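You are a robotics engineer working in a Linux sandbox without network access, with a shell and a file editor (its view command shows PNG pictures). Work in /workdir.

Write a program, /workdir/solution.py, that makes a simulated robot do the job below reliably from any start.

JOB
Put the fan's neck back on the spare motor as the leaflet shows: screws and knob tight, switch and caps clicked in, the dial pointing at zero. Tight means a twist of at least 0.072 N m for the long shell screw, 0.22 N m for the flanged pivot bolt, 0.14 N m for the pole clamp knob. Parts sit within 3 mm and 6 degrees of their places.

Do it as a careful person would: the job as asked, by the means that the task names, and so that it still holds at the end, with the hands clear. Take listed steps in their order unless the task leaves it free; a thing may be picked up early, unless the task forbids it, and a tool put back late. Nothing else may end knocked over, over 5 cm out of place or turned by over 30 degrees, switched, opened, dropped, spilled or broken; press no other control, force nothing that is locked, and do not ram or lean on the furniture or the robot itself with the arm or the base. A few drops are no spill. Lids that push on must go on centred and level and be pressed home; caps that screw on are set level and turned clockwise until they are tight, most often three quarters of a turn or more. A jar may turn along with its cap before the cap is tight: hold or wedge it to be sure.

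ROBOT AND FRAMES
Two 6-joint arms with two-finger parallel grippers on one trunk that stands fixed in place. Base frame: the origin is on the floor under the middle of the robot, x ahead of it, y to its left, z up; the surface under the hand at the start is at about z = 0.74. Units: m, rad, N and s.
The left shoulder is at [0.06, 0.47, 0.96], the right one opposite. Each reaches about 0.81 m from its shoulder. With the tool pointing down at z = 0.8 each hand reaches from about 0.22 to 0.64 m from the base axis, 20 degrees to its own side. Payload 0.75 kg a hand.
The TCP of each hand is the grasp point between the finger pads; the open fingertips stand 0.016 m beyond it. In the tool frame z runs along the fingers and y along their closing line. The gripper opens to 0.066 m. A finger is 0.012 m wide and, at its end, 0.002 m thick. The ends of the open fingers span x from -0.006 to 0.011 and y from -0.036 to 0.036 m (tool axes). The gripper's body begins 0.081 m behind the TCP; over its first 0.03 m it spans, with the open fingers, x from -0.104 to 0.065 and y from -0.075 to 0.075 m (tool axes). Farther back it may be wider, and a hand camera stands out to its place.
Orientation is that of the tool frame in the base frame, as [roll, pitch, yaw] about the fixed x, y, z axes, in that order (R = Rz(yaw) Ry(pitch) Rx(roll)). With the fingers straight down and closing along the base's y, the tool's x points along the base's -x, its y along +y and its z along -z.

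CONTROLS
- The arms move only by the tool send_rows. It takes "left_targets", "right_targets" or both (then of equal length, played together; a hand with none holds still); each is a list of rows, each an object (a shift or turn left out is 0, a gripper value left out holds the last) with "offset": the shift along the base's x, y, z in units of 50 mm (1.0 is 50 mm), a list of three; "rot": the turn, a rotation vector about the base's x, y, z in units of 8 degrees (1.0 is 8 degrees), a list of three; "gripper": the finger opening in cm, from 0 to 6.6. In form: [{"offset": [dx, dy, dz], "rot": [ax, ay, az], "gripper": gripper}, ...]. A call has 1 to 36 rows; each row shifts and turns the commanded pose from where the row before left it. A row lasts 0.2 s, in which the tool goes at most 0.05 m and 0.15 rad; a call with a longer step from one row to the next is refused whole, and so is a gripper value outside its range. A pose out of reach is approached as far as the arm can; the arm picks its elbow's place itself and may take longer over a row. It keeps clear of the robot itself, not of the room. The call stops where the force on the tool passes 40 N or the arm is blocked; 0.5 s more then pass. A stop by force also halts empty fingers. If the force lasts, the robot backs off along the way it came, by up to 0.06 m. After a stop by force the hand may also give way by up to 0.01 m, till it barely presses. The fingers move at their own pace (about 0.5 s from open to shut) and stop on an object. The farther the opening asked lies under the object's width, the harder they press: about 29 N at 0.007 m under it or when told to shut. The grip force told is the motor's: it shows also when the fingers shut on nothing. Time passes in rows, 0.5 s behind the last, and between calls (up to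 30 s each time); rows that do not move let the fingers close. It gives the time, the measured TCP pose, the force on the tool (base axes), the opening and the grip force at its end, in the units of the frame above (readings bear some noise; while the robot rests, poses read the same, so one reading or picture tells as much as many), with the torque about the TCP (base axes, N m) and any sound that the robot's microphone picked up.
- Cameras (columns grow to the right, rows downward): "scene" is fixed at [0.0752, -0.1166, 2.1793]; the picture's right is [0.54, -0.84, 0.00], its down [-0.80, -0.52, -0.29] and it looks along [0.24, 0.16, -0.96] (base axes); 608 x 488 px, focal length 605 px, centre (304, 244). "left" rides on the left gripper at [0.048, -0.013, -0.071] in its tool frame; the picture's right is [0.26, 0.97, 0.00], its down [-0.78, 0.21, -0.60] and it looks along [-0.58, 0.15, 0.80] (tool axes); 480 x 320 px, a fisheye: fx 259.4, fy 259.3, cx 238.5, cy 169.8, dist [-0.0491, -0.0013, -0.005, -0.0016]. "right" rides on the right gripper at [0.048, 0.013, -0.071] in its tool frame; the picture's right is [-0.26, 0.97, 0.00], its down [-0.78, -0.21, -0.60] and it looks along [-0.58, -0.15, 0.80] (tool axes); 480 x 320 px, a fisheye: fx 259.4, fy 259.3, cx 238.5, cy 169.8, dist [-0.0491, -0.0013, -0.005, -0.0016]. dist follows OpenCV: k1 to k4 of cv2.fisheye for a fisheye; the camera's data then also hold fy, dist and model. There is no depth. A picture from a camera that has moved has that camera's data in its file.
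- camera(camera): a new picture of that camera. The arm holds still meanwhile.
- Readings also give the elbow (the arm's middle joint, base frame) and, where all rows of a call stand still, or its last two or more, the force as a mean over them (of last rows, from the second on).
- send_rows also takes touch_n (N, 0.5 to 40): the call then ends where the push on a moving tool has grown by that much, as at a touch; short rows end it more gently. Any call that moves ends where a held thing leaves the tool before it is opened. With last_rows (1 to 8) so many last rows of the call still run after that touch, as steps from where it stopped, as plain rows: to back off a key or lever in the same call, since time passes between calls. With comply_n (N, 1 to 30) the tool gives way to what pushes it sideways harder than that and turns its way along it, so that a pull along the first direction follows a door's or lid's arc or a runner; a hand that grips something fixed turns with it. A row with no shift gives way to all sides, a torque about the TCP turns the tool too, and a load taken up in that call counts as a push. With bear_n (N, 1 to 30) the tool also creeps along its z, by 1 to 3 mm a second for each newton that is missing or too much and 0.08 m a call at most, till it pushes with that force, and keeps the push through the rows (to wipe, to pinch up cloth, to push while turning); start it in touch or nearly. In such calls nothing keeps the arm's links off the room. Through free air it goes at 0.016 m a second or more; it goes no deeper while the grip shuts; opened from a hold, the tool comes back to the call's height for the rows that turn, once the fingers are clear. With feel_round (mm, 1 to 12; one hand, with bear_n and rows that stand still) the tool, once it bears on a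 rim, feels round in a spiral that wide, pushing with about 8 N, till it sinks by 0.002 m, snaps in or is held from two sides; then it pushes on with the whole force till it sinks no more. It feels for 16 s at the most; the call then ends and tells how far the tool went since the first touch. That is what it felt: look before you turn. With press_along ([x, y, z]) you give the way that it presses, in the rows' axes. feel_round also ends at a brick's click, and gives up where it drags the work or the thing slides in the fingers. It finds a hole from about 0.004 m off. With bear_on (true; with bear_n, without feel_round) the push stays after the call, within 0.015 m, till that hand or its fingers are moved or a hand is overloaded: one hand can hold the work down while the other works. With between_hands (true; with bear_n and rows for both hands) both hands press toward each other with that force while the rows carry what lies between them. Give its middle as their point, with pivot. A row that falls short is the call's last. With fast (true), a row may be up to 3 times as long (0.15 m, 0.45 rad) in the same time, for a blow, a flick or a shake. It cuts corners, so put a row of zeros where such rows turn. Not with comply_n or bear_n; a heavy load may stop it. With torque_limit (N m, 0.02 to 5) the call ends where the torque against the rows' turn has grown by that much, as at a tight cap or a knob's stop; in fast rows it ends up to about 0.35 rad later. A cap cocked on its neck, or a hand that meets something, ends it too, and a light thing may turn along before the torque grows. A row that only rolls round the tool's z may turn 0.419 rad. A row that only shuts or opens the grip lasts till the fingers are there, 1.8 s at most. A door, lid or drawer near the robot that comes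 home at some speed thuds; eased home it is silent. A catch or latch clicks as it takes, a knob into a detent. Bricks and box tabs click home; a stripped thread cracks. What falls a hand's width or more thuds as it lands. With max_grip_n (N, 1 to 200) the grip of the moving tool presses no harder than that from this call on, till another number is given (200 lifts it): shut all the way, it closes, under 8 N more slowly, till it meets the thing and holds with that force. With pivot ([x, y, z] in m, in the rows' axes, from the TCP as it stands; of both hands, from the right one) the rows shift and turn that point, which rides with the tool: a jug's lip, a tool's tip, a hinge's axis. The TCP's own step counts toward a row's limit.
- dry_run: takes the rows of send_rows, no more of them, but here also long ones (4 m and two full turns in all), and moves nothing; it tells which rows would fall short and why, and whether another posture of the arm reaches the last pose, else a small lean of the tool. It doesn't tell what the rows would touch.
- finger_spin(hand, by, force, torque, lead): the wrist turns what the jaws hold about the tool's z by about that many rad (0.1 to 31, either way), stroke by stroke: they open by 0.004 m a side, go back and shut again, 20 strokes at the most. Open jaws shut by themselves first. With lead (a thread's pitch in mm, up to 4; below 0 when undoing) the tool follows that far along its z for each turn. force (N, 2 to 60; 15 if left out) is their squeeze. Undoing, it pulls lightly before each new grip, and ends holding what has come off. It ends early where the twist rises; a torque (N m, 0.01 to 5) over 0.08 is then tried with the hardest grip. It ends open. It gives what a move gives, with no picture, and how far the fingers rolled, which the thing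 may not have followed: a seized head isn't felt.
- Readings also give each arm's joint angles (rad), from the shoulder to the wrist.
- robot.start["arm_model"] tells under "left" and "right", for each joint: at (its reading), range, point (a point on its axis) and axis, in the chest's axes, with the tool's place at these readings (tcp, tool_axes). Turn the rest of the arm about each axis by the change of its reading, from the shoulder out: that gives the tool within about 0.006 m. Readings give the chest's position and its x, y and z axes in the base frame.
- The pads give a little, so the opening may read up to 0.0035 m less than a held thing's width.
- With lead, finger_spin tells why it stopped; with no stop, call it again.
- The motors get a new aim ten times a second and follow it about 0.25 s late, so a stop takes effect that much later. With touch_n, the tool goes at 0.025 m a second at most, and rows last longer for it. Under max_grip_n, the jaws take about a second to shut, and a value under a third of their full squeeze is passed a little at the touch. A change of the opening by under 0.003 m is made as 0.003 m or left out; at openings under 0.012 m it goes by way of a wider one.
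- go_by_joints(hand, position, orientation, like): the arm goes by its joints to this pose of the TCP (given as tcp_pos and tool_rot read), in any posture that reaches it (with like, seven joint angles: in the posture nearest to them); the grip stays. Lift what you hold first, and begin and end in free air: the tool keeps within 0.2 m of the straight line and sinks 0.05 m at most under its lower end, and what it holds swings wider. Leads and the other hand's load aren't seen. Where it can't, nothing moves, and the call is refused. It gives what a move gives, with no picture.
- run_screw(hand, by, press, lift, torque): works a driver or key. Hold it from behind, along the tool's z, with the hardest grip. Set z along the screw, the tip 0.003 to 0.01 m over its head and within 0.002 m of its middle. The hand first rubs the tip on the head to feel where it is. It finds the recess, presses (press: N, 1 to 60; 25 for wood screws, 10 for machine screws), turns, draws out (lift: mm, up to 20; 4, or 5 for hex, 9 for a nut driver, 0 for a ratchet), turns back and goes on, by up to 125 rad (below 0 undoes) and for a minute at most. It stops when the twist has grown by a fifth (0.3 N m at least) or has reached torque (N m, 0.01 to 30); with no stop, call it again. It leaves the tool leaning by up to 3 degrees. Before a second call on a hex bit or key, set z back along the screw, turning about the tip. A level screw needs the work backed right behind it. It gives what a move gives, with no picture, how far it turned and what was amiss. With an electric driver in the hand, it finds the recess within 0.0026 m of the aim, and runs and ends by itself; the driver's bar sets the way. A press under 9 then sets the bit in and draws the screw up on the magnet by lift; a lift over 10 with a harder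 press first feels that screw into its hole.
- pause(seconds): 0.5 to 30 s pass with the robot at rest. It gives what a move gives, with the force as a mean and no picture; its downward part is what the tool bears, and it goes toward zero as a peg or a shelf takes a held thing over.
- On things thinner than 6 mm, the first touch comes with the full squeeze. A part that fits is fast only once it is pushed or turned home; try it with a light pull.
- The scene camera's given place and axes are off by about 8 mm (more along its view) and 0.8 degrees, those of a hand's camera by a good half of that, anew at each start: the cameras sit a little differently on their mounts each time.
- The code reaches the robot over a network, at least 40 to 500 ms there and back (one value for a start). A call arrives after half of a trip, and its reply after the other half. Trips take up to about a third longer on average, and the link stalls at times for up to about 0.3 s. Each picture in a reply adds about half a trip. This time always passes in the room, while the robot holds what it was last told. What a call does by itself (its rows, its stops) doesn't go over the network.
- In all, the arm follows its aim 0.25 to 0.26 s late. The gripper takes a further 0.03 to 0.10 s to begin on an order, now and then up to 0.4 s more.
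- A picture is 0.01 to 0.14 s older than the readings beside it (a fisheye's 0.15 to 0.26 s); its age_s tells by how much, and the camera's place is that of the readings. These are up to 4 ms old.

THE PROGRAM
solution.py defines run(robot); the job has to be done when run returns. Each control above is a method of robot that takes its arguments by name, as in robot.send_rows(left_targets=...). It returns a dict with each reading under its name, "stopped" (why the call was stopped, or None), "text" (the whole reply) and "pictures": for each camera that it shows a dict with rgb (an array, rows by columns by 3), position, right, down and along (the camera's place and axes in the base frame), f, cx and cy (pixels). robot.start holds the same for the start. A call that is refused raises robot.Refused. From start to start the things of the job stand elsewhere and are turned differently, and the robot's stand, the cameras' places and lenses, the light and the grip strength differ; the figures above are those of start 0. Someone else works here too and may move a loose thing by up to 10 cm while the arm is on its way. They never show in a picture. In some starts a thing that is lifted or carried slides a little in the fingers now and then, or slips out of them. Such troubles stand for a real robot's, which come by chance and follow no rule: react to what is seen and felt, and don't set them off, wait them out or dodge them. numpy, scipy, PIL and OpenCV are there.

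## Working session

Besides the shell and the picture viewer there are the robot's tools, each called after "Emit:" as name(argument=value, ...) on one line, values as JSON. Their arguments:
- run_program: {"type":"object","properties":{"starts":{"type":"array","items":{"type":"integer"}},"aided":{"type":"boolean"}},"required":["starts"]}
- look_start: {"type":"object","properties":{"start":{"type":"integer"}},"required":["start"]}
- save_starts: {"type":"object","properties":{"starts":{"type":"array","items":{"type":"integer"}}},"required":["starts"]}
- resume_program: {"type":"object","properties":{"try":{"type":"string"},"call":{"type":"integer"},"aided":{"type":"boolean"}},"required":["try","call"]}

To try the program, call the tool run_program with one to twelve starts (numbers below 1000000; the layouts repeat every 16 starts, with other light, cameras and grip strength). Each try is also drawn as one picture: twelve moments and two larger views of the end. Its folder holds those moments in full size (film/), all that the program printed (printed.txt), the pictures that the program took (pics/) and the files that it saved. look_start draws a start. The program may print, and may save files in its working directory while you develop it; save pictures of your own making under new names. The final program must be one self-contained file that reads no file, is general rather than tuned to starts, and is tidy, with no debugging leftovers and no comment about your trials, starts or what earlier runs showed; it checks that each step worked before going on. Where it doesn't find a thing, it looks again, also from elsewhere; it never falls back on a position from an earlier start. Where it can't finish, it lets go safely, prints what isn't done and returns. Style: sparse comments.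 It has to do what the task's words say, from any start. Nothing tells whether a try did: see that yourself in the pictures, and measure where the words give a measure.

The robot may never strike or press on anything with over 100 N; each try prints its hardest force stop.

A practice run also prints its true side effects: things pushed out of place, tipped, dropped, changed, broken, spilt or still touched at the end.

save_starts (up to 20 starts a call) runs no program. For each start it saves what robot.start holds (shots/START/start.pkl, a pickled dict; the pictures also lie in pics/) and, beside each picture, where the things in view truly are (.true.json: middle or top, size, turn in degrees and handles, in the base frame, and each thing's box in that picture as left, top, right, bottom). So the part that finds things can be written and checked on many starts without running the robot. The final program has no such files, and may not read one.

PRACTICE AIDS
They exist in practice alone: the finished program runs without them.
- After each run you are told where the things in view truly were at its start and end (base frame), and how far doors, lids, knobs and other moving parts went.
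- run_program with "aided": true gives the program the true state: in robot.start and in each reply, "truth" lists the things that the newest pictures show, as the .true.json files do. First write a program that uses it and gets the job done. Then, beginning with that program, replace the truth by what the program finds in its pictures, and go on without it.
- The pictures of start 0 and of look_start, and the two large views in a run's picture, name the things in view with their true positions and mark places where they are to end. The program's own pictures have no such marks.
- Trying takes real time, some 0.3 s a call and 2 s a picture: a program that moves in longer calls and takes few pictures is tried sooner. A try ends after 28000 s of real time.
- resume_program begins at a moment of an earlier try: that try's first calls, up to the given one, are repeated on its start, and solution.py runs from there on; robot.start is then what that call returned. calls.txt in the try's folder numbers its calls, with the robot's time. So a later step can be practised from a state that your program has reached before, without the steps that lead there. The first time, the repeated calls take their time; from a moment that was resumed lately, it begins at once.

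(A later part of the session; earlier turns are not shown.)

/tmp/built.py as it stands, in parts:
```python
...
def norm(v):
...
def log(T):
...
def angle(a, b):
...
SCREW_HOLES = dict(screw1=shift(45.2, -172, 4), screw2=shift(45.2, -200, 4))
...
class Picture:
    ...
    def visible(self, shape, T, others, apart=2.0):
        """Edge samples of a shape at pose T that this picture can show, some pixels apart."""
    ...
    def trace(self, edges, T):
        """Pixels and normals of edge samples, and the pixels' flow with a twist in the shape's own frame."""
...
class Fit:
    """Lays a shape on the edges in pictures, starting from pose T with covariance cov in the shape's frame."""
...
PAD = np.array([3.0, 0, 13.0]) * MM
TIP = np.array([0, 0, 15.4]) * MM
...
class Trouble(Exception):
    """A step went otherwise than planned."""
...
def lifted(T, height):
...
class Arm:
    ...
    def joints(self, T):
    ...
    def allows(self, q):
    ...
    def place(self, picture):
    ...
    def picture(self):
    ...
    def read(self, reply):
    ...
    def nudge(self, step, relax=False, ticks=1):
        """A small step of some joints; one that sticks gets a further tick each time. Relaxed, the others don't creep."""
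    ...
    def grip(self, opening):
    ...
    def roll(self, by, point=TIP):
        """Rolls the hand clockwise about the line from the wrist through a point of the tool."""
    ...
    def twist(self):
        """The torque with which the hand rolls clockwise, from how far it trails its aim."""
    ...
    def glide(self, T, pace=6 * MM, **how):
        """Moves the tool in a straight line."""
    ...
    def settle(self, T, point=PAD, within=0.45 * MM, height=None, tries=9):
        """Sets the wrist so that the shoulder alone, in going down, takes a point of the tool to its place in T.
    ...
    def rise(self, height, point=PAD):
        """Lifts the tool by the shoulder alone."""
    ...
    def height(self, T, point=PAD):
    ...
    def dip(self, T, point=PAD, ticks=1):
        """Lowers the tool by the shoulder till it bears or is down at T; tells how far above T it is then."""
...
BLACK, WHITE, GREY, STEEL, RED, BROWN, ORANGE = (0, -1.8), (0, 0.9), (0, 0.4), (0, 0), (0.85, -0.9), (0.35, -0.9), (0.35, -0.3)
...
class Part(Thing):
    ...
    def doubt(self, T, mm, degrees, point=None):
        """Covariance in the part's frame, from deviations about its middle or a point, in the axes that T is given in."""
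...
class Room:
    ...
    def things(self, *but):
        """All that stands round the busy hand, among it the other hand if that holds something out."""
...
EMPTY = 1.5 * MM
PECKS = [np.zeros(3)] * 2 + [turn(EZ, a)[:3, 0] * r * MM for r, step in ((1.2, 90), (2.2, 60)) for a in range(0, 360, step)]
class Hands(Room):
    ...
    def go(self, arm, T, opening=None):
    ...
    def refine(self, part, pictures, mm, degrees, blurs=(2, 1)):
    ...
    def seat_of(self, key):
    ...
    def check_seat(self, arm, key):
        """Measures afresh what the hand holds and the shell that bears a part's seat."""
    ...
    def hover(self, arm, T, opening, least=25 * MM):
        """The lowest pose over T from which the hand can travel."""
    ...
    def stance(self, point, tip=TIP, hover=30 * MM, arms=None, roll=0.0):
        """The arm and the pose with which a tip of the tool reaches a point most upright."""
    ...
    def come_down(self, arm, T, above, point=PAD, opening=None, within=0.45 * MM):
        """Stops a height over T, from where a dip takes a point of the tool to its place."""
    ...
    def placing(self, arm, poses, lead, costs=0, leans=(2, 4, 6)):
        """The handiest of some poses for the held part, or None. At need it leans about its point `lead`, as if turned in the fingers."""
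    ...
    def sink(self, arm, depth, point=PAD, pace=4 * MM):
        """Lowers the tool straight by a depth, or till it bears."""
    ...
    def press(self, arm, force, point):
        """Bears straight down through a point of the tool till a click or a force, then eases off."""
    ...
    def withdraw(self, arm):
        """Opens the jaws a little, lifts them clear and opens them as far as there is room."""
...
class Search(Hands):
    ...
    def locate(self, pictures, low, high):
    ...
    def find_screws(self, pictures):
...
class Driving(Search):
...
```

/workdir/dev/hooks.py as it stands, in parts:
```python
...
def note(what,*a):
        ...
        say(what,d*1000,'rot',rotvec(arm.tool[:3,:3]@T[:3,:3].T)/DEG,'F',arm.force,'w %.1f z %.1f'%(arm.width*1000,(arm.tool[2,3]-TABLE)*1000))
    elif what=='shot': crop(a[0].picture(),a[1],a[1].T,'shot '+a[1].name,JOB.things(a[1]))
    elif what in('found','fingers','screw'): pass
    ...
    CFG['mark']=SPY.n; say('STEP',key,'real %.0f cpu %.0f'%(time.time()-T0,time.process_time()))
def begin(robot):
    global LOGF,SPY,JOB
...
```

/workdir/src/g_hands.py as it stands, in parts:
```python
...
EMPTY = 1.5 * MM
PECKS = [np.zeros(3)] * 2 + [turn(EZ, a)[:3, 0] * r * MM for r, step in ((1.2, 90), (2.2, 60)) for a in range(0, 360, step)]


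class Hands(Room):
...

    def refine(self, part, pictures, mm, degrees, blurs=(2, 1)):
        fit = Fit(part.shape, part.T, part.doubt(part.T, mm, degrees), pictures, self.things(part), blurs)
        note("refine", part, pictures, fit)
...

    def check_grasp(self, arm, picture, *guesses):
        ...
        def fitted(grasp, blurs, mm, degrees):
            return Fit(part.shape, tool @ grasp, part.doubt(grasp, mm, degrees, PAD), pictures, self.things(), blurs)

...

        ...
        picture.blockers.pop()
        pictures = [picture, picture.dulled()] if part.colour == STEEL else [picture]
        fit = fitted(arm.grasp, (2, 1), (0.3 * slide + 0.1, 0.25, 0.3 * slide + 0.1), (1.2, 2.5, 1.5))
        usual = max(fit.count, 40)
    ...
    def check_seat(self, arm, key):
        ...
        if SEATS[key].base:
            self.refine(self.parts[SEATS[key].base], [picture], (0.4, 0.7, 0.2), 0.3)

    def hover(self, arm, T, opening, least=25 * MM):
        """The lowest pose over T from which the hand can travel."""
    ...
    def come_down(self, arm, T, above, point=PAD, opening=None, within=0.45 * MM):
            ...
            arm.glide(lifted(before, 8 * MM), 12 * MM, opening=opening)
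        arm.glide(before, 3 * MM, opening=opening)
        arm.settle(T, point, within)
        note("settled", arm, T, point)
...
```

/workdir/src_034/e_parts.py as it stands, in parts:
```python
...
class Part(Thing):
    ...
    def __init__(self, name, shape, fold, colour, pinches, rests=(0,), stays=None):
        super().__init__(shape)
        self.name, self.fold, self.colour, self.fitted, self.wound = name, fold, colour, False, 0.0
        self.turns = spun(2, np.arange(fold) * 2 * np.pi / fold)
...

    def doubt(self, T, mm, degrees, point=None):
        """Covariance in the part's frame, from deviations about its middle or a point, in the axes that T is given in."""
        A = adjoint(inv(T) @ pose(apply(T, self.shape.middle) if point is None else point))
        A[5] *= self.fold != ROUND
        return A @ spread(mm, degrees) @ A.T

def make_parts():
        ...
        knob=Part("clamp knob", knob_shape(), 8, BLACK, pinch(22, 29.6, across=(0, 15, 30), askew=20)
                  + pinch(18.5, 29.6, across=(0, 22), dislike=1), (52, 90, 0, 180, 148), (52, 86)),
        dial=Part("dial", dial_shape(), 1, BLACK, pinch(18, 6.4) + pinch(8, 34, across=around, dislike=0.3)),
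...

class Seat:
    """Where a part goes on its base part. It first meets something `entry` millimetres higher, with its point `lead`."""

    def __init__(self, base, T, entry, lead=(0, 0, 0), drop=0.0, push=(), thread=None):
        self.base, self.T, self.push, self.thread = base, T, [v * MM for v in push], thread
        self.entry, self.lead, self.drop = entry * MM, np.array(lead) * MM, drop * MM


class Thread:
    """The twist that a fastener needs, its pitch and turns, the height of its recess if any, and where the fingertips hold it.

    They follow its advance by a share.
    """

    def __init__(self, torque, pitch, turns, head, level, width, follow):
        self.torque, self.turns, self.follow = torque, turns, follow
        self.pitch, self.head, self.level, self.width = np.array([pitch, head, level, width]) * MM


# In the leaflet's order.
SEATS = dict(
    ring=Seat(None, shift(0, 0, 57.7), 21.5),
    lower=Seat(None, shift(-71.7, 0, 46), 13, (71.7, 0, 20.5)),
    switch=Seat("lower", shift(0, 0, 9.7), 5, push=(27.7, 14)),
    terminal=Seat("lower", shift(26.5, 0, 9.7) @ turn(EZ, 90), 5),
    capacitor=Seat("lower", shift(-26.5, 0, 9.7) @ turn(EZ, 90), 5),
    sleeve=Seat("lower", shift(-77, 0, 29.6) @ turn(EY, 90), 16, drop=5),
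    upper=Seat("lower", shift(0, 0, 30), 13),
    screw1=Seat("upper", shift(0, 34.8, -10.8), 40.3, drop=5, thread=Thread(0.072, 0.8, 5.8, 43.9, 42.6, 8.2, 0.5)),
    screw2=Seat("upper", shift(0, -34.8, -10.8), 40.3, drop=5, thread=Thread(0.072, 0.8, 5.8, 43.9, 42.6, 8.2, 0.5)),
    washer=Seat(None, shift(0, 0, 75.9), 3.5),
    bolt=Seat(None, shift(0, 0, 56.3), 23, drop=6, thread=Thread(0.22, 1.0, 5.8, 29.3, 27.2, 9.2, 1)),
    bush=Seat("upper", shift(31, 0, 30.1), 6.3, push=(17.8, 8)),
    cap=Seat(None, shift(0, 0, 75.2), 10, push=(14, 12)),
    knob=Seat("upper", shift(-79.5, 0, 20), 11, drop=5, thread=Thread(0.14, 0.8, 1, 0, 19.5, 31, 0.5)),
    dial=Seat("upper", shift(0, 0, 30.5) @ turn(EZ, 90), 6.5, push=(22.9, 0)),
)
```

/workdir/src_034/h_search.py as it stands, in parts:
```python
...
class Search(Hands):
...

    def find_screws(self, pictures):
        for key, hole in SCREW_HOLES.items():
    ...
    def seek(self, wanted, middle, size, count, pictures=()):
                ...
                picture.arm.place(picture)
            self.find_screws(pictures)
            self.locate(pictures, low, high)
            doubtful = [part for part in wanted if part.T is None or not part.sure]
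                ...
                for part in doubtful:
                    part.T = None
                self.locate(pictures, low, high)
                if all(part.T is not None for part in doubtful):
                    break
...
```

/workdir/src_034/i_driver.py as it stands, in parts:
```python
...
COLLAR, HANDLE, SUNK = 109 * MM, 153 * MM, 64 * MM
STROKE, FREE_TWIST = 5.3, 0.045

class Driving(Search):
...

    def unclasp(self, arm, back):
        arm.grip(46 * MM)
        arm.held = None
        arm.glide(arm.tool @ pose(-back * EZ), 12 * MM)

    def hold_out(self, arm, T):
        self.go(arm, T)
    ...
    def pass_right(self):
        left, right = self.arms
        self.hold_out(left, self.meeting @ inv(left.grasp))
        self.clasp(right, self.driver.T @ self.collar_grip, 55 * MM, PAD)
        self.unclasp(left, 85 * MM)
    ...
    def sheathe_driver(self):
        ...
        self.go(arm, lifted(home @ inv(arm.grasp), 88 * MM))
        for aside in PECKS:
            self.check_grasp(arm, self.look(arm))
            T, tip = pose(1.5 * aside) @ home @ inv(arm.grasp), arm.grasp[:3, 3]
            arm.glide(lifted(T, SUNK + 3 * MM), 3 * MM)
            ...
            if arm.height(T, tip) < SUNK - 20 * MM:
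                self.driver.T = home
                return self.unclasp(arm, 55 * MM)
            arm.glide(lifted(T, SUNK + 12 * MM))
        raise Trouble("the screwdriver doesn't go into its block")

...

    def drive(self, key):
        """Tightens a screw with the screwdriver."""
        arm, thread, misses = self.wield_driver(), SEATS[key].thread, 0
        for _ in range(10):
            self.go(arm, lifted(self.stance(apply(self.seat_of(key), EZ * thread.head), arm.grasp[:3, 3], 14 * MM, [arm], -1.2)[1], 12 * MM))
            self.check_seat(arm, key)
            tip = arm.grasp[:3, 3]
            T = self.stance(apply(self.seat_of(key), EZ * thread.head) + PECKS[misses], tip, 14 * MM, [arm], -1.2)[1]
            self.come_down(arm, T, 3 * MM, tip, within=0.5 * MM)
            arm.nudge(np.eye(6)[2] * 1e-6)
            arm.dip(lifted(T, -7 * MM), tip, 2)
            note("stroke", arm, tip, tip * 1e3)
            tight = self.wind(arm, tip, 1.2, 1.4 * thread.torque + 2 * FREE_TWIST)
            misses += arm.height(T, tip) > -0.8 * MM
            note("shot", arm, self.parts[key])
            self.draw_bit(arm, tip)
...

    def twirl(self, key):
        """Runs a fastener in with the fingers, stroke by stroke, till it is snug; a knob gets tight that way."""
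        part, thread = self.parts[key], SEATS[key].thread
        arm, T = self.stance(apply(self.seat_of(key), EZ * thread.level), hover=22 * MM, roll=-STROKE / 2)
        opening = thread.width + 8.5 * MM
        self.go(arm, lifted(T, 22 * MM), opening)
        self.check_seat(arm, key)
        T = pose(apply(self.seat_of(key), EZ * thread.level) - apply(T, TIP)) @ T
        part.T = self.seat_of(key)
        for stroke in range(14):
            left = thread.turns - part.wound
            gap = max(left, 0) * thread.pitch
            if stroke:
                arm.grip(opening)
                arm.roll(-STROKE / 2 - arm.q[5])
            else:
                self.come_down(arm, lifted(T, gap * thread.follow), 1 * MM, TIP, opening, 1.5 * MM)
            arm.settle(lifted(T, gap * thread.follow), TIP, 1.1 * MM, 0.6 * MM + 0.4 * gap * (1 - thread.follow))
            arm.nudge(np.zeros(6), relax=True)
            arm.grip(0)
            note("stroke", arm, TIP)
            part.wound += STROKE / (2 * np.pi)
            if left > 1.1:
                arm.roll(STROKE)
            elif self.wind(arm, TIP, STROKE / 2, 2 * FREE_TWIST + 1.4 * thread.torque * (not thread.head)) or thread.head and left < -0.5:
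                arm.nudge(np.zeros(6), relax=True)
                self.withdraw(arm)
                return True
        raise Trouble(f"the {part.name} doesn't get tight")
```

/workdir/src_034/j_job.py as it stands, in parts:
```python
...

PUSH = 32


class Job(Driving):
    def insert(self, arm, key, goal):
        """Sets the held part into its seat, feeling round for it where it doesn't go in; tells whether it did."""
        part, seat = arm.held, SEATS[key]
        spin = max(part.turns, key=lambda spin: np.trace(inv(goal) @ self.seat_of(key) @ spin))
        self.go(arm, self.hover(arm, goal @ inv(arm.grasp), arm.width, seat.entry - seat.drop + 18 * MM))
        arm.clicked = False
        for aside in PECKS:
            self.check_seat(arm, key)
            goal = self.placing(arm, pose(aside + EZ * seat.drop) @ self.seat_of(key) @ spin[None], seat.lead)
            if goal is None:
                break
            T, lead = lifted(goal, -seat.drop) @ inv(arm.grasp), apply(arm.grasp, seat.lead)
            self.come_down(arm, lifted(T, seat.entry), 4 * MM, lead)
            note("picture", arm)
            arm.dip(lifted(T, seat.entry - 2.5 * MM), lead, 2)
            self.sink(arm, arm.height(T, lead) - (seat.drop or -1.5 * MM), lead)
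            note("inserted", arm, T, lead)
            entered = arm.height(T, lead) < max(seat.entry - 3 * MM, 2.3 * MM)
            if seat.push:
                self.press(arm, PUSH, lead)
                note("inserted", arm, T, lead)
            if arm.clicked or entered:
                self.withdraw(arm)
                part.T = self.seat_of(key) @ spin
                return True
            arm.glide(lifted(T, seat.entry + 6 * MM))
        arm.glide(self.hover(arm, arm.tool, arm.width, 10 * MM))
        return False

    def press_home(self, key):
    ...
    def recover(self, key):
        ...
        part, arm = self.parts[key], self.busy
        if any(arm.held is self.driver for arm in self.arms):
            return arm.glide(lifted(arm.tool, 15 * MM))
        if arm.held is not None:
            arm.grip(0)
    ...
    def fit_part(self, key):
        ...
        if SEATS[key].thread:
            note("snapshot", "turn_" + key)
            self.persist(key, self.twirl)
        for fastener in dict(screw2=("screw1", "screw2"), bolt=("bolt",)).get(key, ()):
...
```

```bash
cd /workdir/dev; export OMP_NUM_THREADS=1 OPENBLAS_NUM_THREADS=1; cp ../src_034/c_vision.py ../src/c_vision.py; python - <<'E'
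from ed import *
sub('g','''        pictures = [picture, picture.dulled()] if part.colour == STEEL else [picture]
''','')
sub('g','part.doubt(grasp, mm, degrees, PAD), pictures,','part.doubt(grasp, mm, degrees, PAD), [picture],')
E
cat > g4.py <<'E'
# insertion heights per step
import re,sys,glob,collections
S=collections.defaultdict(list)
for f in sorted(sum((glob.glob('/workdir/runs/%s*/log.txt'%r) for r in sys.argv[1].split(',')),[])):
    s=f.split('start')[-1].split('/')[0]
    for blk in open(f).read().split(' STEP ')[1:]:
        v=['!' if m[0] else 'T' if m[2] else m[1] for m in re.findall(r'(heard: snap)|inserted \S+,\S+,(\S+) rot|(TROUBLE)',blk)]
        if v: S[blk.split()[0]].append(s+':'+'>'.join(v))
for k,v in S.items():
    if len(sys.argv)<3 or re.search(sys.argv[2],k): print(k,*v)
E
python g4.py 032,034 'ring|lower|switch|term|capa|sleeve|upper|washer|^bolt|^knob'
```

```text
ring 64:19.9>-0.7 65:1.1 66:20.2>-0.0 67:4.1 68:-0.4 77:-0.4 71:21.0>-0.7 73:6.9 74:-0.2 76:3.6 78:0.1 79:T>5.9 80:19.8>5.9 93:-0.4
lower 64:-1.2 65:-1.2 66:-0.6 67:0.6 68:-0.7 77:0.3 71:0.6 73:-0.8 74:-0.4 76:-1.0 78:-0.6 79:-0.3 80:0.2 93:0.2
switch 64:T>0.7>!>-0.3 65:12.3>6.6>T>0.7>!>-1.1 66:0.8>!>-0.7 67:3.9>!>2.4 68:2.7>!>0.7 77:0.8>!>0.3 71:0.9>!>-0.3 73:1.1>!>-0.5 74:0.1>-1.1>!>0.6 76:2.0>!>0.4 78:4.5>2.3>-0.2>!>-1.0 79:1.3>!>-0.4 80:0.8>!>-0.6 93:1.6>!>0.7
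terminal 64:1.0 65:T>-0.0 66:0.1 67:0.0 68:0.6 77:-0.7 71:0.6 73:0.5 74:T>-0.2 76:-0.5 78:-0.9 79:-0.9 80:0.1 93:-0.9
capacitor 64:0.6 65:-0.5 66:5.8>-1.1 67:6.2>0.8 68:0.7 77:-1.3 71:0.4 73:-0.2 74:0.6 76:0.5 78:-0.5 79:-0.1 80:-0.9 93:2.2
sleeve 64:8.1 65:9.2 66:4.5 67:T>5.4 68:5.1 77:5.5 71:5.0 73:8.7 74:T>3.8 76:T>T>T>T>T 78:7.2>4.7 79:4.2 80:5.0 93:9.1
upper 64:-0.5 65:6.5 66:-0.4 67:-0.9 68:0.2 77:-0.4 71:-1.2 73:6.3 74:-2.2 76:-1.1 78:-0.5 79:8.0 80:0.1 93:-0.8
washer 64:-0.0 76:3.0>-0.9 78:-0.4 80:-0.9
bolt 64:4.0 76:5.2 78:T>T>6.1>T>T 80:6.1
knob 76:T>T>9.5>4.3 78:9.8>9.6>11.1>11.2>5.9 80:4.7
```

```bash
cd /workdir/dev; export OMP_NUM_THREADS=1 OPENBLAS_NUM_THREADS=1; cat d1.py | head -40; timeout 300 python d1.py 2>&1 | tail -12 | cut -c1-200; for s in 71 93; do W=200 ./L 034_start$s 'STEP drive_screw1' 'STEP end' 'settled\|refine upper\|TEXT' | grep -v "refine screwdriver\|gripped" | sed 's/est-true.*//' | tail -22; done
```

```text
# per driver press: kinematic tip offset vs. offset seen in the picture (tool axes)
from lib import *
def presses(run):
    L=open(f'/workdir/runs/{run}/log.txt').read().split('\n'); key=None; first=None
    for l in L:
        m=re.search(r'STEP (\w+)',l)
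        if m: key=m.group(1)[6:] if m.group(1).startswith('drive_') else None
        m=re.search(r'(\d+) \d+s stroke q5 (\S+) w \S+ Fz \S+ (\S+) tw (\S+) \[.*\] (\S+) (.*)',l)
        if m and key:
            v=(int(m[1]),np.array(m[3].split(','),float),float(m[5]),np.array(m[6].split(),float))
            if first is None: first=v
            else: yield key,first,v; first=None
if __name__=='__main__':
  for s in sys.argv[1:]:
    run='034_start'+s; job,P=world(run); arm=job.busy=job.arms[0]; D=job.driver; arm.held=D; U=job.parts['upper']; U0=U.T
    for k in ('washer','bolt','bush','cap','knob','dial'): job.parts[k].T=None
    for key,a,b in presses(run):
        p=P[b[0]+1]; tool=arm.true(p.q); turned=(a[2]-b[2])%360
        if not 15<turned<330: continue
        job.sight_bench(p); tool=arm.true(p.q); U.T=U0
        tip=a[3]*MM; z=unit(TIP-tip); G=pose(tip,rot(np.cross(-EZ,z))@DOWN[:3,:3])
        f=Fit(D.shape,tool@G,D.doubt(G,(2,.5,2),(2,3,3),PAD),[p],job.things(),(3,2,1)); p.blockers.append((D.shape,inv(p.T)@f.T))
        W=U if key!='bolt' else job.bench; g=Fit(W.shape,W.T,U.doubt(W.T,(2,2,.5),(.2,.2,1)) if W is U else spread((2,2,.5),(.1,.1,.3)),[p],job.things(W),(2,1))
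        head=apply(g.T@SEATS[key].T,EZ*SEATS[key].thread.head); R=tool[:3,:3].T
        print(s,key,b[0],'turned %3d'%turned,'land',a[1],'end',b[1],'seen(tool)',(R@(f.T[:3,3]-head)*1e3).round(1),'tip',(apply(inv(tool),f.T[:3,3])*1e3-a[3]).round(1),'work',((g.T-W.T)[:2,3]*1e3).round(1))
893 1327s grasp screwdriver n 366 score 0.57 moved 1.4,0.7,0.3 1.0,-1.9,-0.2 
899 1334s stroke q5 -1.17 w 29.5 Fz 12 -2.1,-2.4,0.6 tw 0.01 [0.439, 0.194, 0.827] -133.00 -19 -1 149
908 1343s stroke q5 1.48 w 29.5 Fz 6 -5.0,-1.8,-3.5 tw 0.07 [0.439, 0.194, 0.827] -133.00 0 5 5 1 4 3 6 2 -2 7 4
921 1360s grasp screwdriver n 361 score 0.54 moved 0.9,0.4,0.3 0.5,-1.2,-0.1 
926 1367s stroke q5 -1.17 w 29.5 Fz 8 -2.0,-2.5,1.0 tw 0.02 [0.439, 0.193, 0.827] -133.00 -22 -1 148
935 1378s stroke q5 1.43 w 29.5 Fz 6 -6.1,-2.4,-3.2 tw 0.04 [0.439, 0.194, 0.827] -133.00 0 6 5 7 5 6 4 4 5 4 -2
947 1394s grasp screwdriver n 360 score 0.55 moved 0.4,0.3,0.2 0.4,-0.6,0.0 
956 1404s stroke q5 -1.17 w 29.5 Fz 10 -2.5,-0.6,0.9 tw -0.02 [0.439, 0.194, 0.827] -133.00 -24 -1 148
965 1414s stroke q5 1.43 w 29.5 Fz 6 -7.8,-0.5,-5.4 tw 0.02 [0.439, 0.194, 0.827] -133.00 0 6 2 7 5 6 5 -1 3 2 -5
977 1430s grasp screwdriver n 355 score 0.55 moved 0.6,0.3,0.2 0.3,-0.8,-0.0 
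984 1438s stroke q5 -1.18 w 29.5 Fz 10 -1.2,0.4,0.8 tw 0.03 [0.439, 0.194, 0.827] -133.00 -26 -2 148
993 1448s stroke q5 1.37 w 29.5 Fz 14 -2.4,-0.9,0.3 tw -0.00 [0.439, 0.193, 0.827] -133.00 0 5 8 8 2 3 4 5 5 0 -7
1006 1465s grasp screwdriver n 352 score 0.52 moved 1.1,0.4,0.3 0.5,-1.5,0.1 
1011 1472s stroke q5 -1.17 w 29.5 Fz 10 -0.4,-3.4,0.4 tw 0.04 [0.439, 0.193, 0.827] -133.00 -30 -3 147
1020 1481s stroke q5 1.30 w 29.5 Fz 11 -0.4,-1.6,-0.3 tw 0.05 [0.439, 0.192, 0.827] -134.00 0 7 6 7 8 5 6 4 6 5 -6
1033 1498s grasp screwdriver n 291 score 0.51 moved 1.0,0.7,0.4 0.9,-1.3,0.5 
1042 1509s stroke q5 -1.17 w 29.5 Fz 11 0.1,0.0,-1.3 tw -0.00 [0.438, 0.194, 0.827] -134.00 -34 -3 146
1050 1517s stroke q5 0.58 w 29.5 Fz 8 -0.7,1.8,-2.4 tw 0.24 [0.438, 0.194, 0.827] -155.00 0 9 6 9 7 3 12 27 24 24
1061 1526s grasp screwdriver n 295 score 0.42 moved 0.3,-0.7,0.3 -0.9,-0.4,0.1 
1064 1530s grasp screwdriver n 270 score 0.50 moved -0.0,0.1,-0.0 0.1,0.0,-0.0 
1070 1541s FAILED screw2 that lies out of reach
1070 1541s STEP end real 2377 cpu 110
748 1149s stroke q5 0.57 w 29.0 Fz 6 -0.2,0.4,-2.0 tw 0.29 [0.439, 0.066, 0.827] -82.00 0 5 7 7 10 14 12 21 16 26 19 39 29 25
758 1158s grasp screwdriver n 394 score 0.64 moved 0.2,-0.0,-0.1 0.1,-0.0,-0.3 
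758 1158s STEP drive_screw2 real 1810 cpu 109
761 1165s grasp screwdriver n 388 score 0.60 moved -0.2,0.2,2.2 -0.0,0.1,0.3 
769 1175s stroke q5 -1.30 w 28.3 Fz 7 0.3,0.7,-7.2 tw 0.00 [0.438, 0.067, 0.827] -82.00 -5 0 145
780 1187s stroke q5 1.27 w 28.1 Fz 12 3.3,2.1,-7.9 tw 0.06 [0.438, 0.066, 0.828] -82.00 0 5 5 9 11 8 11 9 12 8 14 6 0
793 1204s grasp screwdriver n 374 score 0.63 moved 1.3,0.7,0.5 0.8,-2.2,0.2 
799 1214s stroke q5 -1.30 w 28.1 Fz 11 -2.1,0.1,-3.7 tw 0.02 [0.438, 0.065, 0.829] -81.00 -10 1 144
808 1224s stroke q5 1.26 w 28.1 Fz 6 1.0,3.4,-5.4 tw 0.09 [0.437, 0.063, 0.831] -80.00 0 3 3 4 6 6 5 4 9 9 5
820 1239s grasp screwdriver n 370 score 0.67 moved 2.6,0.9,1.2 1.3,-4.1,0.5 
829 1250s stroke q5 -1.29 w 27.8 Fz 5 0.5,0.8,-6.9 tw 0.00 [0.438, 0.065, 0.827] -82.00 -21 1 142
839 1261s stroke q5 1.30 w 27.8 Fz 6 4.5,6.1,-9.1 tw 0.06 [0.438, 0.066, 0.828] -82.00 0 2 2 6 13 5 4 13 7 9 6 4
852 1278s grasp screwdriver n 336 score 0.64 moved 2.1,0.9,1.0 1.2,-3.4,0.5 
862 1290s stroke q5 -1.29 w 27.8 Fz 8 -0.4,0.0,-8.3 tw -0.00 [0.438, 0.065, 0.828] -81.00 -29 2 140
872 1300s stroke q5 1.39 w 27.8 Fz -7 1.4,4.4,-6.5 tw 0.05 [0.438, 0.066, 0.827] -82.00 0 8 -1 5 9 4 6 6 13 3 5 -1
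883 1315s grasp screwdriver n 314 score 0.63 moved 1.2,0.6,0.6 0.5,-2.0,0.8 
897 1331s stroke q5 -1.29 w 27.8 Fz -4 -4.9,1.1,-9.1 tw -0.06 [0.438, 0.067, 0.827] -82.00 -34 2 139
909 1343s stroke q5 1.17 w 27.6 Fz -7 6.0,11.9,-12.5 tw 0.19 [0.438, 0.066, 0.828] -82.00 0 4 6 9 7 7 10 13 15 8 19 20 19 12
920 1352s grasp screwdriver n 210 score 0.59 moved -1.9,-2.9,2.3 -5.5,2.9,-0.3 
923 1358s grasp screwdriver n 206 score 0.63 moved -0.0,0.0,-0.1 0.0,0.1,-0.0 
926 1363s FAILED screw2 the screwdriver isn't where it was
926 1363s STEP end real 2074 cpu 113
```

```bash
cd /workdir/dev; export OMP_NUM_THREADS=1 OPENBLAS_NUM_THREADS=1; python - <<'E'
from ed import *
# search: screws
put('h','find_screws','''    def find_screws(self, pictures, least):
        """Looks for the screws in their rack."""
        for key, hole in SCREW_HOLES.items():
            part, T = self.parts[key], self.bench.T @ hole
            if part.T is None:
                nearest = sorted(pictures, key=lambda p: -len(p.visible(part.shape, T, self.things())))[:4]
                fit = Fit(part.shape, T, part.doubt(T, 0.7, 0.5), nearest, self.things(), (2, 1))
                note("rack", fit.score, fit.count)
                if fit.score >= least:
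                    part.T, part.sure = T, fit.score > 0.25
''')
sub('h','''            self.find_screws(pictures)
''','''            self.find_screws(pictures, 0 if again else 0.2)
''')
sub('h','''                    part.T = None
                self.locate(''','''                    part.T = None
                self.find_screws(pictures, 0.2)
                self.locate(''')
# parts
sub('e','''        A[5] *= self.fold != ROUND
        return A @ spread(mm, degrees) @ A.T''','''        A[5] *= self.fold != ROUND
        return A @ spread(mm, degrees) @ A.T + spread(0, (0, 0, rolled * (4 < self.fold < ROUND)))''')
sub('e','def doubt(self, T, mm, degrees, point=None):','def doubt(self, T, mm, degrees, point=None, rolled=0):')
sub('e','self.fitted, self.wound = name, fold, colour, False, 0.0','self.fitted, self.wound, self.misses = name, fold, colour, False, 0.0, 0')
sub('e','(52, 90, 0, 180, 148), (52, 86))','(51, 90, 0, 180, 148), (51, 86))')
put('e','Seat','''class Seat:
    """Where a part goes on its base part. Its point `lead` meets the rim `entry` millimetres higher, and is surely in below `inside`.

    It is let go `drop` above its place. `push` is the height of its top and the opening of the fingers that press on it.
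    """

    def __init__(self, base, T, entry, inside, lead=(0, 0, 0), drop=0.0, push=(), thread=None):
        self.base, self.T, self.push, self.thread = base, T, [v * MM for v in push], thread
        self.entry, self.inside, self.lead, self.drop = entry * MM, inside * MM, np.array(lead) * MM, drop * MM
''')
s=open('../src/e_parts.py').read(); i=s.index('SEATS = dict(')
open('../src/e_parts.py','w').write(s[:i]+'''SEATS = dict(
    ring=Seat(None, shift(0, 0, 57.7), 21.5, 17),
    lower=Seat(None, shift(-71.7, 0, 46), 13, 10, (71.7, 0, 20.5)),
    switch=Seat("lower", shift(0, 0, 9.7), 5, 4.2, push=(27.7, 14)),
    terminal=Seat("lower", shift(26.5, 0, 9.7) @ turn(EZ, 90), 5, 2.5),
    capacitor=Seat("lower", shift(-26.5, 0, 9.7) @ turn(EZ, 90), 5, 2.5),
    sleeve=Seat("lower", shift(-77, 0, 29.6) @ turn(EY, 90), 16, 13, drop=5),
    upper=Seat("lower", shift(0, 0, 30), 13, 10),
    screw1=Seat("upper", shift(0, 34.8, -10.8), 40.3, 20, drop=5, thread=Thread(0.072, 0.8, 6.1, 43.9, 41.8, 8.2, 0.5)),
    screw2=Seat("upper", shift(0, -34.8, -10.8), 40.3, 20, drop=5, thread=Thread(0.072, 0.8, 6.1, 43.9, 41.8, 8.2, 0.5)),
    washer=Seat(None, shift(0, 0, 75.9), 3.5, 2.3),
    bolt=Seat(None, shift(0, 0, 56.3), 23, 15, drop=6, thread=Thread(0.22, 0.9, 6.6, 29.3, 27.0, 9.2, 1)),
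    bush=Seat("upper", shift(31, 0, 30.1), 6.3, 4.2, push=(17.8, 8)),
    cap=Seat(None, shift(0, 0, 75.2), 10, 7, push=(14, 12)),
    knob=Seat("upper", shift(-79.5, 0, 20), 11, 8, drop=5, thread=Thread(0.14, 1.1, 5, 0, 17.5, 31, 0.5)),
    dial=Seat("upper", shift(0, 0, 30.5) @ turn(EZ, 90), 6.5, 6.5, push=(22.9, 0)),
)
''')
sub('g','''    def refine(self, part, pictures, mm, degrees, blurs=(2, 1)):
        fit = Fit(part.shape, part.T, part.doubt(part.T, mm, degrees),''','''    def refine(self, part, pictures, mm, degrees, blurs=(2, 1)):
        fit = Fit(part.shape, part.T, part.doubt(part.T, mm, degrees, rolled=10),''')
sub('g','PECKS = [np.zeros(3)] * 2 + [turn(EZ, a)[:3, 0] * r * MM for r, step in ((1.2, 90), (2.2, 60)) for a in range(0, 360, step)]\n','''

def peck(misses):
    """How far aside to aim after so many misses."""
    return turn(EZ, 137.5 * misses)[:3, 0] * 0.6 * MM * max(misses % 16 - 2, 0) ** 0.5
''')
put('j','insert','''    def insert(self, arm, key, goal):
        """Sets the held part into its seat, feeling round for it where it doesn't go in; tells whether it did."""
        part, seat = arm.held, SEATS[key]
        spin = max(part.turns, key=lambda spin: np.trace(inv(goal) @ self.seat_of(key) @ spin))
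        self.go(arm, self.hover(arm, goal @ inv(arm.grasp), arm.width, seat.entry - seat.drop + 18 * MM))
        arm.clicked = False
        for _ in range(12):
            self.check_seat(arm, key)
            goal = self.placing(arm, pose(peck(part.misses) + EZ * seat.drop) @ self.seat_of(key) @ spin[None], seat.lead)
            if goal is None:
                break
            T, lead = lifted(goal, -seat.drop) @ inv(arm.grasp), apply(arm.grasp, seat.lead)
            self.come_down(arm, lifted(T, seat.entry), 4 * MM, lead)
            note("picture", arm)
            arm.dip(lifted(T, seat.entry - 2.5 * MM), lead, 2)
            entered = self.sink(arm, arm.height(T, lead) - (seat.drop or -1.5 * MM), lead) + (seat.drop or -1.5 * MM) < seat.inside
            note("inserted", arm, T, lead)
            if entered:
                if seat.push:
                    self.press(arm, PUSH, lead)
                    note("inserted", arm, T, lead)
                self.withdraw(arm)
                part.T, part.wound = self.seat_of(key) @ spin, 0
                return True
            part.misses += 1
            arm.glide(lifted(T, seat.entry + 8 * MM))
        arm.glide(self.hover(arm, arm.tool, arm.width, 10 * MM))
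        return False
''')
sub('j','''            entered = self.sink(arm, arm.height(T, lead) - (seat.drop or -1.5 * MM), lead) + (seat.drop or -1.5 * MM) < seat.inside
            note("inserted", arm, T, lead)
            if entered:''','''            self.sink(arm, arm.height(T, lead) - (seat.drop or -1.5 * MM), lead)
            note("inserted", arm, T, lead)
            if arm.clicked or arm.height(T, lead) < seat.inside:''')
E
grep -n "def spread" -A4 ../src/a_geom.py; grep -h "left the tool" -B0 ../runs/03[24]*/log.txt | wc -l; for f in ../runs/03[24]*/log.txt; do awk -v f=${f:8:11} '/ STEP /{for(i=1;i<NF;i++) if($i=="STEP") s=$(i+1)} /left the tool|heard: (?!snap)|thud/{if(s!~/turn_/) printf "%s:%s:%s ",f,s,$1} /isn.t where/{printf "%s:%s:moved ",f,s}' $f; done
```

```text
91:def spread(mm, degrees):
92-    """Covariance of a pose from standard deviations along and about its axes."""
93-    return np.diag(np.r_[np.ones(3) * mm * MM, np.ones(3) * degrees * DEG] ** 2)
94-
95-
31awk: cmd. line:1: error: ? * + or {interval} not preceded by valid subpattern: /left the tool|heard: (?!snap)|thud/
awk: cmd. line:1: error: ? * + or {interval} not preceded by valid subpattern: /left the tool|heard: (?!snap)|thud/
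awk: cmd. line:1: error: ? * + or {interval} not preceded by valid subpattern: /left the tool|heard: (?!snap)|thud/
awk: cmd. line:1: error: ? * + or {interval} not preceded by valid subpattern: /left the tool|heard: (?!snap)|thud/
awk: cmd. line:1: error: ? * + or {interval} not preceded by valid subpattern: /left the tool|heard: (?!snap)|thud/
awk: cmd. line:1: error: ? * + or {interval} not preceded by valid subpattern: /left the tool|heard: (?!snap)|thud/
awk: cmd. line:1: error: ? * + or {interval} not preceded by valid subpattern: /left the tool|heard: (?!snap)|thud/
awk: cmd. line:1: error: ? * + or {interval} not preceded by valid subpattern: /left the tool|heard: (?!snap)|thud/
awk: cmd. line:1: error: ? * + or {interval} not preceded by valid subpattern: /left the tool|heard: (?!snap)|thud/
awk: cmd. line:1: error: ? * + or {interval} not preceded by valid subpattern: /left the tool|heard: (?!snap)|thud/
awk: cmd. line:1: error: ? * + or {interval} not preceded by valid subpattern: /left the tool|heard: (?!snap)|thud/
awk: cmd. line:1: error: ? * + or {interval} not preceded by valid subpattern: /left the tool|heard: (?!snap)|thud/
awk: cmd. line:1: error: ? * + or {interval} not preceded by valid subpattern: /left the tool|heard: (?!snap)|thud/
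awk: cmd. line:1: error: ? * + or {interval} not preceded by valid subpattern: /left the tool|heard: (?!snap)|thud/
awk: cmd. line:1: error: ? * + or {interval} not preceded by valid subpattern: /left the tool|heard: (?!snap)|thud/
awk: cmd. line:1: error: ? * + or {interval} not preceded by valid subpattern: /left the tool|heard: (?!snap)|thud/
awk: cmd. line:1: error: ? * + or {interval} not preceded by valid subpattern: /left the tool|heard: (?!snap)|thud/
awk: cmd. line:1: error: ? * + or {interval} not preceded by valid subpattern: /left the tool|heard: (?!snap)|thud/
```

```bash
cd /workdir/dev; cat > g5.py <<'E'
# mishaps by step
import re,sys,glob
for f in sorted(sum((glob.glob('/workdir/runs/%s*/log.txt'%r) for r in sys.argv[1].split(',')),[])):
    out=[]
    for blk in (' STEP survey '+open(f).read()).split(' STEP ')[1:]:
        v=[m[0]+('slip' if 'left the tool' in m[1] else 'force' if 'force on' in m[1] else 'thud' if 'thud' in m[1] else 'moved' if 'where it was' in m[1] else m[1][8:34].replace(' ','_')) for m in re.findall(r'(\d+) \d+s ((?:TEXT .*(?:left the tool|force on|thud|crack|blocked)|TROUBLE (?!.*was stopped)|FAILED ).*)',blk)]
        if v and not re.search(sys.argv[2] if len(sys.argv)>2 else 'xx',blk.split()[0]): out.append(blk.split()[0]+':'+','.join(v[:5]))
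    print(f.split('/')[3][9:],*out)
E
python g5.py 023,032,034 'turn_|drive' | cut -c1-330; W=150 ./L 034_start79 'STEP ring' 'STEP lower' | head -9
```

```text
49 washer:200the_washer_isn't_in_the_fi,371the_washer_can't_be_found,374asher_Traceback_(most_rece
51
52
63 bolt:201force,232force,263the_pivot_bolt_isn't_in_th
64 switch:241the_switch_isn't_in_the_fi screw2:568thud,570the_right_shell_screw_does,742the_right_shell_screw_can',916the_right_shell_screw_can',1090the_right_shell_screw_can'
65 switch:238the_switch_isn't_in_the_fi terminal:304the_terminal_block_isn't_i
66
67 sleeve:326moved
68
77
69
70
71
72
73
74 terminal:295moved sleeve:412force
75
76 sleeve:310there_is_no_way_to_take_th,325there_is_no_way_to_take_th,340there_is_no_way_to_take_th,355there_is_no_way_to_take_th,371there_is_no_way_to_take_th knob:1576the_clamp_knob_doesn't_lie,1600moved
78 bolt:1303slip,1332the_pivot_bolt_isn't_in_th,1415force,1418slip
79 ring:89moved screw1:365there_is_no_way_to_take_th,377there_is_no_way_to_take_th,390there_is_no_way_to_take_th,402there_is_no_way_to_take_th,414there_is_no_way_to_take_th
80
93
85 164s STEP ring real 754 cpu 80
85 164s route tilt ring 1.19 right via tilt 0 slope 0 w 37 open 44
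89 179s refine tilt ring n 266 score 0.07 moved 1.5,2.8,0.0 0.0,0.0,0.0 est-true -56.2,61.6,0.4 tilt 0/0 yaw 0/-112.0
89 179s TROUBLE the tilt ring isn't where it was
101 200s route tilt ring 1.18 right via tilt 0 slope 0 w 37 open 44
104 210s refine tilt ring n 269 score 0.48 moved 0.0,-0.8,-0.4 0.1,0.3,0.0 est-true 0.1,-0.1,-0.1 tilt 0/0 yaw 0/-112.0
112 220s gripped 1.2,-0.2,0.2 rot 0.0,0.3,0.1 F -8.9,-2.7,3.5 w 36.5 z 18.0
114 222s grasp tilt ring n 236 score 0.50 moved 1.0,0.1,0.5 0.3,1.2,0.0 est-true 1.0,0.4,-0.1 tilt 1/0 yaw 0/-112.0
126 241s refine tilt ring n 246 score 0.53 moved -0.1,-0.1,-0.0 -0.0,0.0,0.0 est-true -0.1,0.2,0.0 tilt 0/0 yaw 45/-67.0
```

```bash
cd /workdir/dev; export OMP_NUM_THREADS=1 OPENBLAS_NUM_THREADS=1; python - <<'E'
from ed import *
sub('i','STROKE, FREE_TWIST = 5.3, 0.045','''# The bit's thin end doesn't show in pictures; it lies that far from where it seems, in the left hand's axes.
BIT = np.array([1.7, -0.4, 0]) * MM
# The hand rolls between -SWING and SWING; its own friction shows as a twist of up to IDLE_TWIST.
SWING, IDLE_TWIST = 2.65, 0.1''')
put('i','unclasp','''    def unclasp(self, arm, back):
        arm.grip(46 * MM)
        self.driver.T, arm.held = arm.tool @ arm.grasp, None
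        poses = np.array([arm.tool @ pose(-share * back * EZ) for share in (1, 0.85, 0.7, 0.55)])
        arm.glide(poses[arm.allows(arm.joints(poses)).argmax()], 12 * MM)
''')
sub('i','''        self.hold_out(left, self.meeting @ inv(left.grasp))
''','''        tools = np.array([shift(-d / 3, d) @ self.meeting @ inv(left.grasp) for d in (0, 25, 50, 75, 100)])
        load = apply(left.grasp, self.driver.points)
        self.hold_out(left, self.first_free(left, tools, (lambda T: T @ shift(z=-70),), self.things(), load))
''')
sub('i','''                self.driver.T = home
                return self.unclasp(arm, 55 * MM)''','''                self.unclasp(arm, 55 * MM)
                self.driver.T = home
                return''')
sub('i','for aside in PECKS:','for misses in range(12):'); sub('i','pose(1.5 * aside)','pose(1.5 * peck(misses))')
put('i','wind','''    def wind(self, arm, point, end, torque, astray=lambda: False):
        """Rolls the hand on in small steps; tells whether it bore a torque with some to spare before the roll's end."""
        twists, goal = [0], 1.4 * torque + IDLE_TWIST
        while arm.q[5] < end - 0.25 * (twists[-1] < 0.7 * goal) and min(twists[-2:]) < goal and not astray():
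            arm.roll(np.clip(0.3 * (goal + IDLE_TWIST / 2 - twists[-1]) / goal, 0.03, 0.3) if twists[-1] < goal else 0.01, point)
            twists.append(arm.twist())
        note("stroke", arm, point, np.array(twists) * 100, [arm.torque[2] * 100])
        return min(twists[-2:]) >= goal and not astray()

    def aim_bit(self, arm, key, aside):
        """Looks at the bit and the screw; returns the bit's place on the tool and the pose in which it meets the head."""
        part, picture = self.parts[key], self.check_seat(arm, key)
        part.T, tip = self.seat_of(key), arm.grasp[:3, 3] + BIT
        if not SEATS[key].base:
            self.refine(part, [picture], (1, 1, 0.3), 0.1)
        return tip, self.bit_stance(arm, key, tip, aside)

    def bit_stance(self, arm, key, tip, aside=0):
        return self.stance(apply(self.parts[key].T, EZ * SEATS[key].thread.head) + aside, tip, 14 * MM, [arm], -BIT_SWING)[1]

    def press_and_turn(self, arm, key, aside):
        """One stroke of the screwdriver; tells whether the bit sat in the recess and whether the screw is tight."""
        def astray():
            off = apply(arm.tool, tip) - apply(T, tip)
            return norm(off[:2]) > 4 * MM or off[2] < -4.5 * MM or off[2] > -0.4 * MM and arm.q[5] > begun + 1.3

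        self.go(arm, lifted(self.bit_stance(arm, key, arm.grasp[:3, 3] + BIT), 12 * MM))
        for _ in range(2):
            tip, T = self.aim_bit(arm, key, aside)
            self.come_down(arm, T, 3.5 * MM, tip, within=0.5 * MM)
            arm.nudge(np.zeros(6), relax=True)
        arm.dip(lifted(T, -5.5 * MM), tip, 2)
        note("stroke", arm, tip, tip * 1e3)
        begun = arm.q[5]
        tight = self.wind(arm, tip, BIT_SWING + 0.3, SEATS[key].thread.torque, astray)
        engaged = not astray()
        note("shot", arm, self.parts[key])
        self.draw_bit(arm, tip)
        return engaged, tight
''')
sub('i','SWING, IDLE_TWIST = 2.65, 0.1','SWING, BIT_SWING, IDLE_TWIST = 2.65, 1.7, 0.1')
sub('i','# The hand rolls between -SWING and SWING; its own','# How far the hand rolls to either side, bare and with the screwdriver; its own')
put('i','drive','''    def drive(self, key):
        """Tightens a screw with the screwdriver, which is taken afresh once it has turned askew in the fingers."""
        misses, self.parts[key].T = 0, self.seat_of(key)
        for _ in range(14):
            arm = self.wield_driver()
            if angle(arm.grasp[:3, 2], -EZ) > 7:
                self.pass_right()
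                self.pass_left()
            engaged, tight = self.press_and_turn(arm, key, 1.3 * peck(misses))
            misses += not engaged
            if tight:
                self.check_seat(arm, key)
                return True
        raise Trouble(f"the {self.parts[key].name} doesn't get tight")
''')
put('i','twirl','''    def twirl(self, key):
        """Runs a fastener in with the fingers, stroke by stroke: a screw till it is about snug, a knob till it is tight."""
        part, thread, stroke = self.parts[key], SEATS[key].thread, SWING / np.pi
        if thread.head and part.wound > thread.turns - stroke / 2:
            return True
        arm, T = self.stance(apply(self.seat_of(key), EZ * thread.level), hover=22 * MM, roll=-SWING)
        opening, empty = thread.width + 8.5 * MM, 0
        self.go(arm, lifted(T, 22 * MM), opening)
        self.check_seat(arm, key)
        part.T = self.seat_of(key)
        T = pose(apply(part.T, EZ * thread.level) - apply(T, TIP)) @ T
        self.come_down(arm, lifted(T, thread.lead(part.wound)), 1 * MM, TIP, opening, 1.5 * MM)
        for _ in range(16):
            arm.settle(lifted(T, thread.lead(part.wound) - empty * MM), TIP, 1.1 * MM, 0.6 * MM + 0.2 * thread.lead(part.wound))
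            arm.nudge(np.zeros(6), relax=True)
            arm.grip(0)
            note("stroke", arm, TIP)
            if arm.width < EMPTY:
                empty, done = empty + 1, False
                if empty > 3:
                    part.T, part.fitted = None, False
                    raise Trouble(f"the {part.name} isn't in its hole")
            else:
                part.wound += stroke
                if thread.head or part.wound < thread.turns - 0.3:
                    arm.roll(2 * SWING)
                    done = thread.head and part.wound > thread.turns - stroke / 2
                else:
                    done = self.wind(arm, TIP, SWING + 0.1, 1.15 * thread.torque)
            if done:
                arm.nudge(np.zeros(6), relax=True)
                self.withdraw(arm)
                return True
            arm.grip(opening)
            arm.roll(-SWING - arm.q[5])
        raise Trouble(f"the {part.name} doesn't get tight")
''')
put('e','Thread','''class Thread:
    """The twist that a fastener needs, its pitch and turns, the height of its recess if any, and where the fingertips hold it."""

    def __init__(self, torque, pitch, turns, head, level, width, follow):
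        self.torque, self.turns, self.follow = torque, turns, follow
        self.pitch, self.head, self.level, self.width = np.array([pitch, head, level, width]) * MM

    def lead(self, wound):
        """How far over their last level the fingertips go after some turns; they follow its advance by a share."""
        return max(self.turns - wound, 0) * self.pitch * self.follow
''')
sub('g','''            self.refine(self.parts[SEATS[key].base], [picture], (0.4, 0.7, 0.2), 0.3)
''','''            self.refine(self.parts[SEATS[key].base], [picture], (0.4, 0.7, 0.2), 0.3)
        return picture
''')
sub('g','''        arm.glide(before, 3 * MM, opening=opening)
''','''        if opening is not None or norm(apply(before - arm.tool, point)) > 2.5 * MM:
            arm.glide(before, 3 * MM, opening=opening)
''')
put('j','fit_part','''    def mount(self, key):
        return self.advance(key) and (not SEATS[key].thread or self.twirl(key))

    def fit_part(self, key):
        if key == "lower":
            self.clear_cradle()
        self.persist(key, self.mount)
        for fastener in TIGHTENED_AFTER.get(key, ()):
            note("snapshot", "drive_" + fastener)
            self.persist(fastener, self.drive)
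        self.persist(key, lambda _: self.stow_driver())
''')
sub('j','PUSH = 32\n','PUSH = 32\nTIGHTENED_AFTER = dict(screw2=("screw1", "screw2"), bolt=("bolt",))\n')
sub('i','''        arm, T = self.stance(apply(self.seat_of(key), EZ * thread.level), hover=22''','''        note("snapshot", "turn_" + key)
        arm, T = self.stance(apply(self.seat_of(key), EZ * thread.level), hover=22''')
sub('j','''        if any(arm.held is self.driver for arm in self.arms):
            return arm.glide(lifted(arm.tool, 15 * MM))
''','''        holders = [arm for arm in self.arms if arm.held is self.driver]
        if holders:
            if holders[0].width < EMPTY:
                raise Trouble("the screwdriver has dropped")
            if holders == [arm]:
                arm.rise(12 * MM)
            return
''')
sub('dev/hooks.py','def begin(robot):','''def _locked(old):
    import fcntl,ctypes
    def new(self,pictures,*a):
        with open('/tmp/locate%d.lock'%(os.getpid()%2),'w') as f:
            fcntl.flock(f,fcntl.LOCK_EX); r=old(self,pictures,*a)
            for p in (pictures if isinstance(pictures,list) else a[0]): p.maps={}
            ctypes.CDLL(None).malloc_trim(0); return r
    return new
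for _n in('locate','register'): setattr(Search,_n,_locked(getattr(Search,_n)))
def begin(robot):''')
sub('dev/hooks.py',"    elif what=='shot': crop(","    elif what=='shot': CFG.get('extra') and crop(")
E
grep -n "PECKS\|STROKE\|FREE_TWIST" ../src/*; python -c "from lib import *"; cat t6.py; cat t5.py | head -20
```

```text
from lib import *
for a in sys.argv[1:]:
    s,key=a.split(':'); s=int(s)
    d,truth=shot(s); room=Room(Stub(d)); fill(room,truth)
    for k,T in pickle.load(open(f'found/found{s+32}.pkl','rb')).items():
        if T is not None and 'screw' not in k: room.parts[k].T=T
    p=room.parts[key]; things=room.things(*[q for k,q in room.parts.items() if not('screw' in k and key=='sleeve')]); print(s,key,apply(inv(room.bench.T)@p.T,p.shape.middle)*1e3,heading(p.T[:3,2]))
    def eff(arm,tools,op,things,sl):
        q=arm.joints(tools); ids=np.flatnonzero(arm.allows(q)&(tools[:,2,2]<-.3))
        if len(ids):
            sp=np.concatenate([room.clearance(arm,q[i],op[i],things) for i in np.array_split(ids,1+len(ids)//2000)])
            for i,v in zip(ids[np.argsort(-sp)[:2]],-np.sort(-sp)):
                P=apply(tools[i],HAND[:,:3]+HAND[:,3:4]*EY*op[i]); g=np.minimum(room.distance(P,things,.06),P[:,2]-TABLE)-HAND[:,4]; j=g.argmin()
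                print('  ',arm.side,'spare %.1f above %.1f tilt %.0f az %.0f slope %.0f stretch %.3f w %.0f'%(v*1e3,room.clearance(arm,arm.joints(lifted(tools[i:i+1],.035)),op[i],things)[0]*1e3,angle(tools[i][:3,2],-EZ),heading(tools[i][:3,2]),np.degrees(np.arcsin(tools[i][2,1])),arm.stretch(q[i]),op[i]*1e3),HAND[j,:3]*1e3,(apply(inv(room.bench.T),P[j])*1e3).round(),'q5 %.1f'%q[i,5])
        return np.full(len(tools),np.inf)
    room.effort=eff; room.snatch(p,things)
from lib import *
ims=[]
for s in (0,2,3,5,6,7,8,9,10,11,12,14):
    d,truth=shot(s); room=Room(Stub(d)); fill(room,truth)
    for k,T in pickle.load(open(f'found/found{s+32}.pkl','rb')).items():
        if T is not None and 'screw' not in k: room.parts[k].T=T
    B=room.bench.T[:2,3]; pts=lattice(B+(-.29,-.45),B+(.25,.25),.0015); im=np.full(pts.shape,255,'u1')
    for z in (.002,.005,.011,.02,.04,.06,.09,.12):
        for k,t in [('bench',room.bench),*room.parts.items()]:
            m=room.distance(pts+z*EZ,[(t.shape,t.T)],.002)<.0005
            im[m]=(1-z/.14)*200 if k=='bench' else dict(bolt=(0,0,255),knob=(255,0,0),switch=(0,160,0),sleeve=(200,0,200),terminal=(0,140,255)).get(k,(200,220,120))
    ims.append(lab(np.ascontiguousarray(im[::-1,::-1]),str(s)))
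show(grid(ims,4))
```

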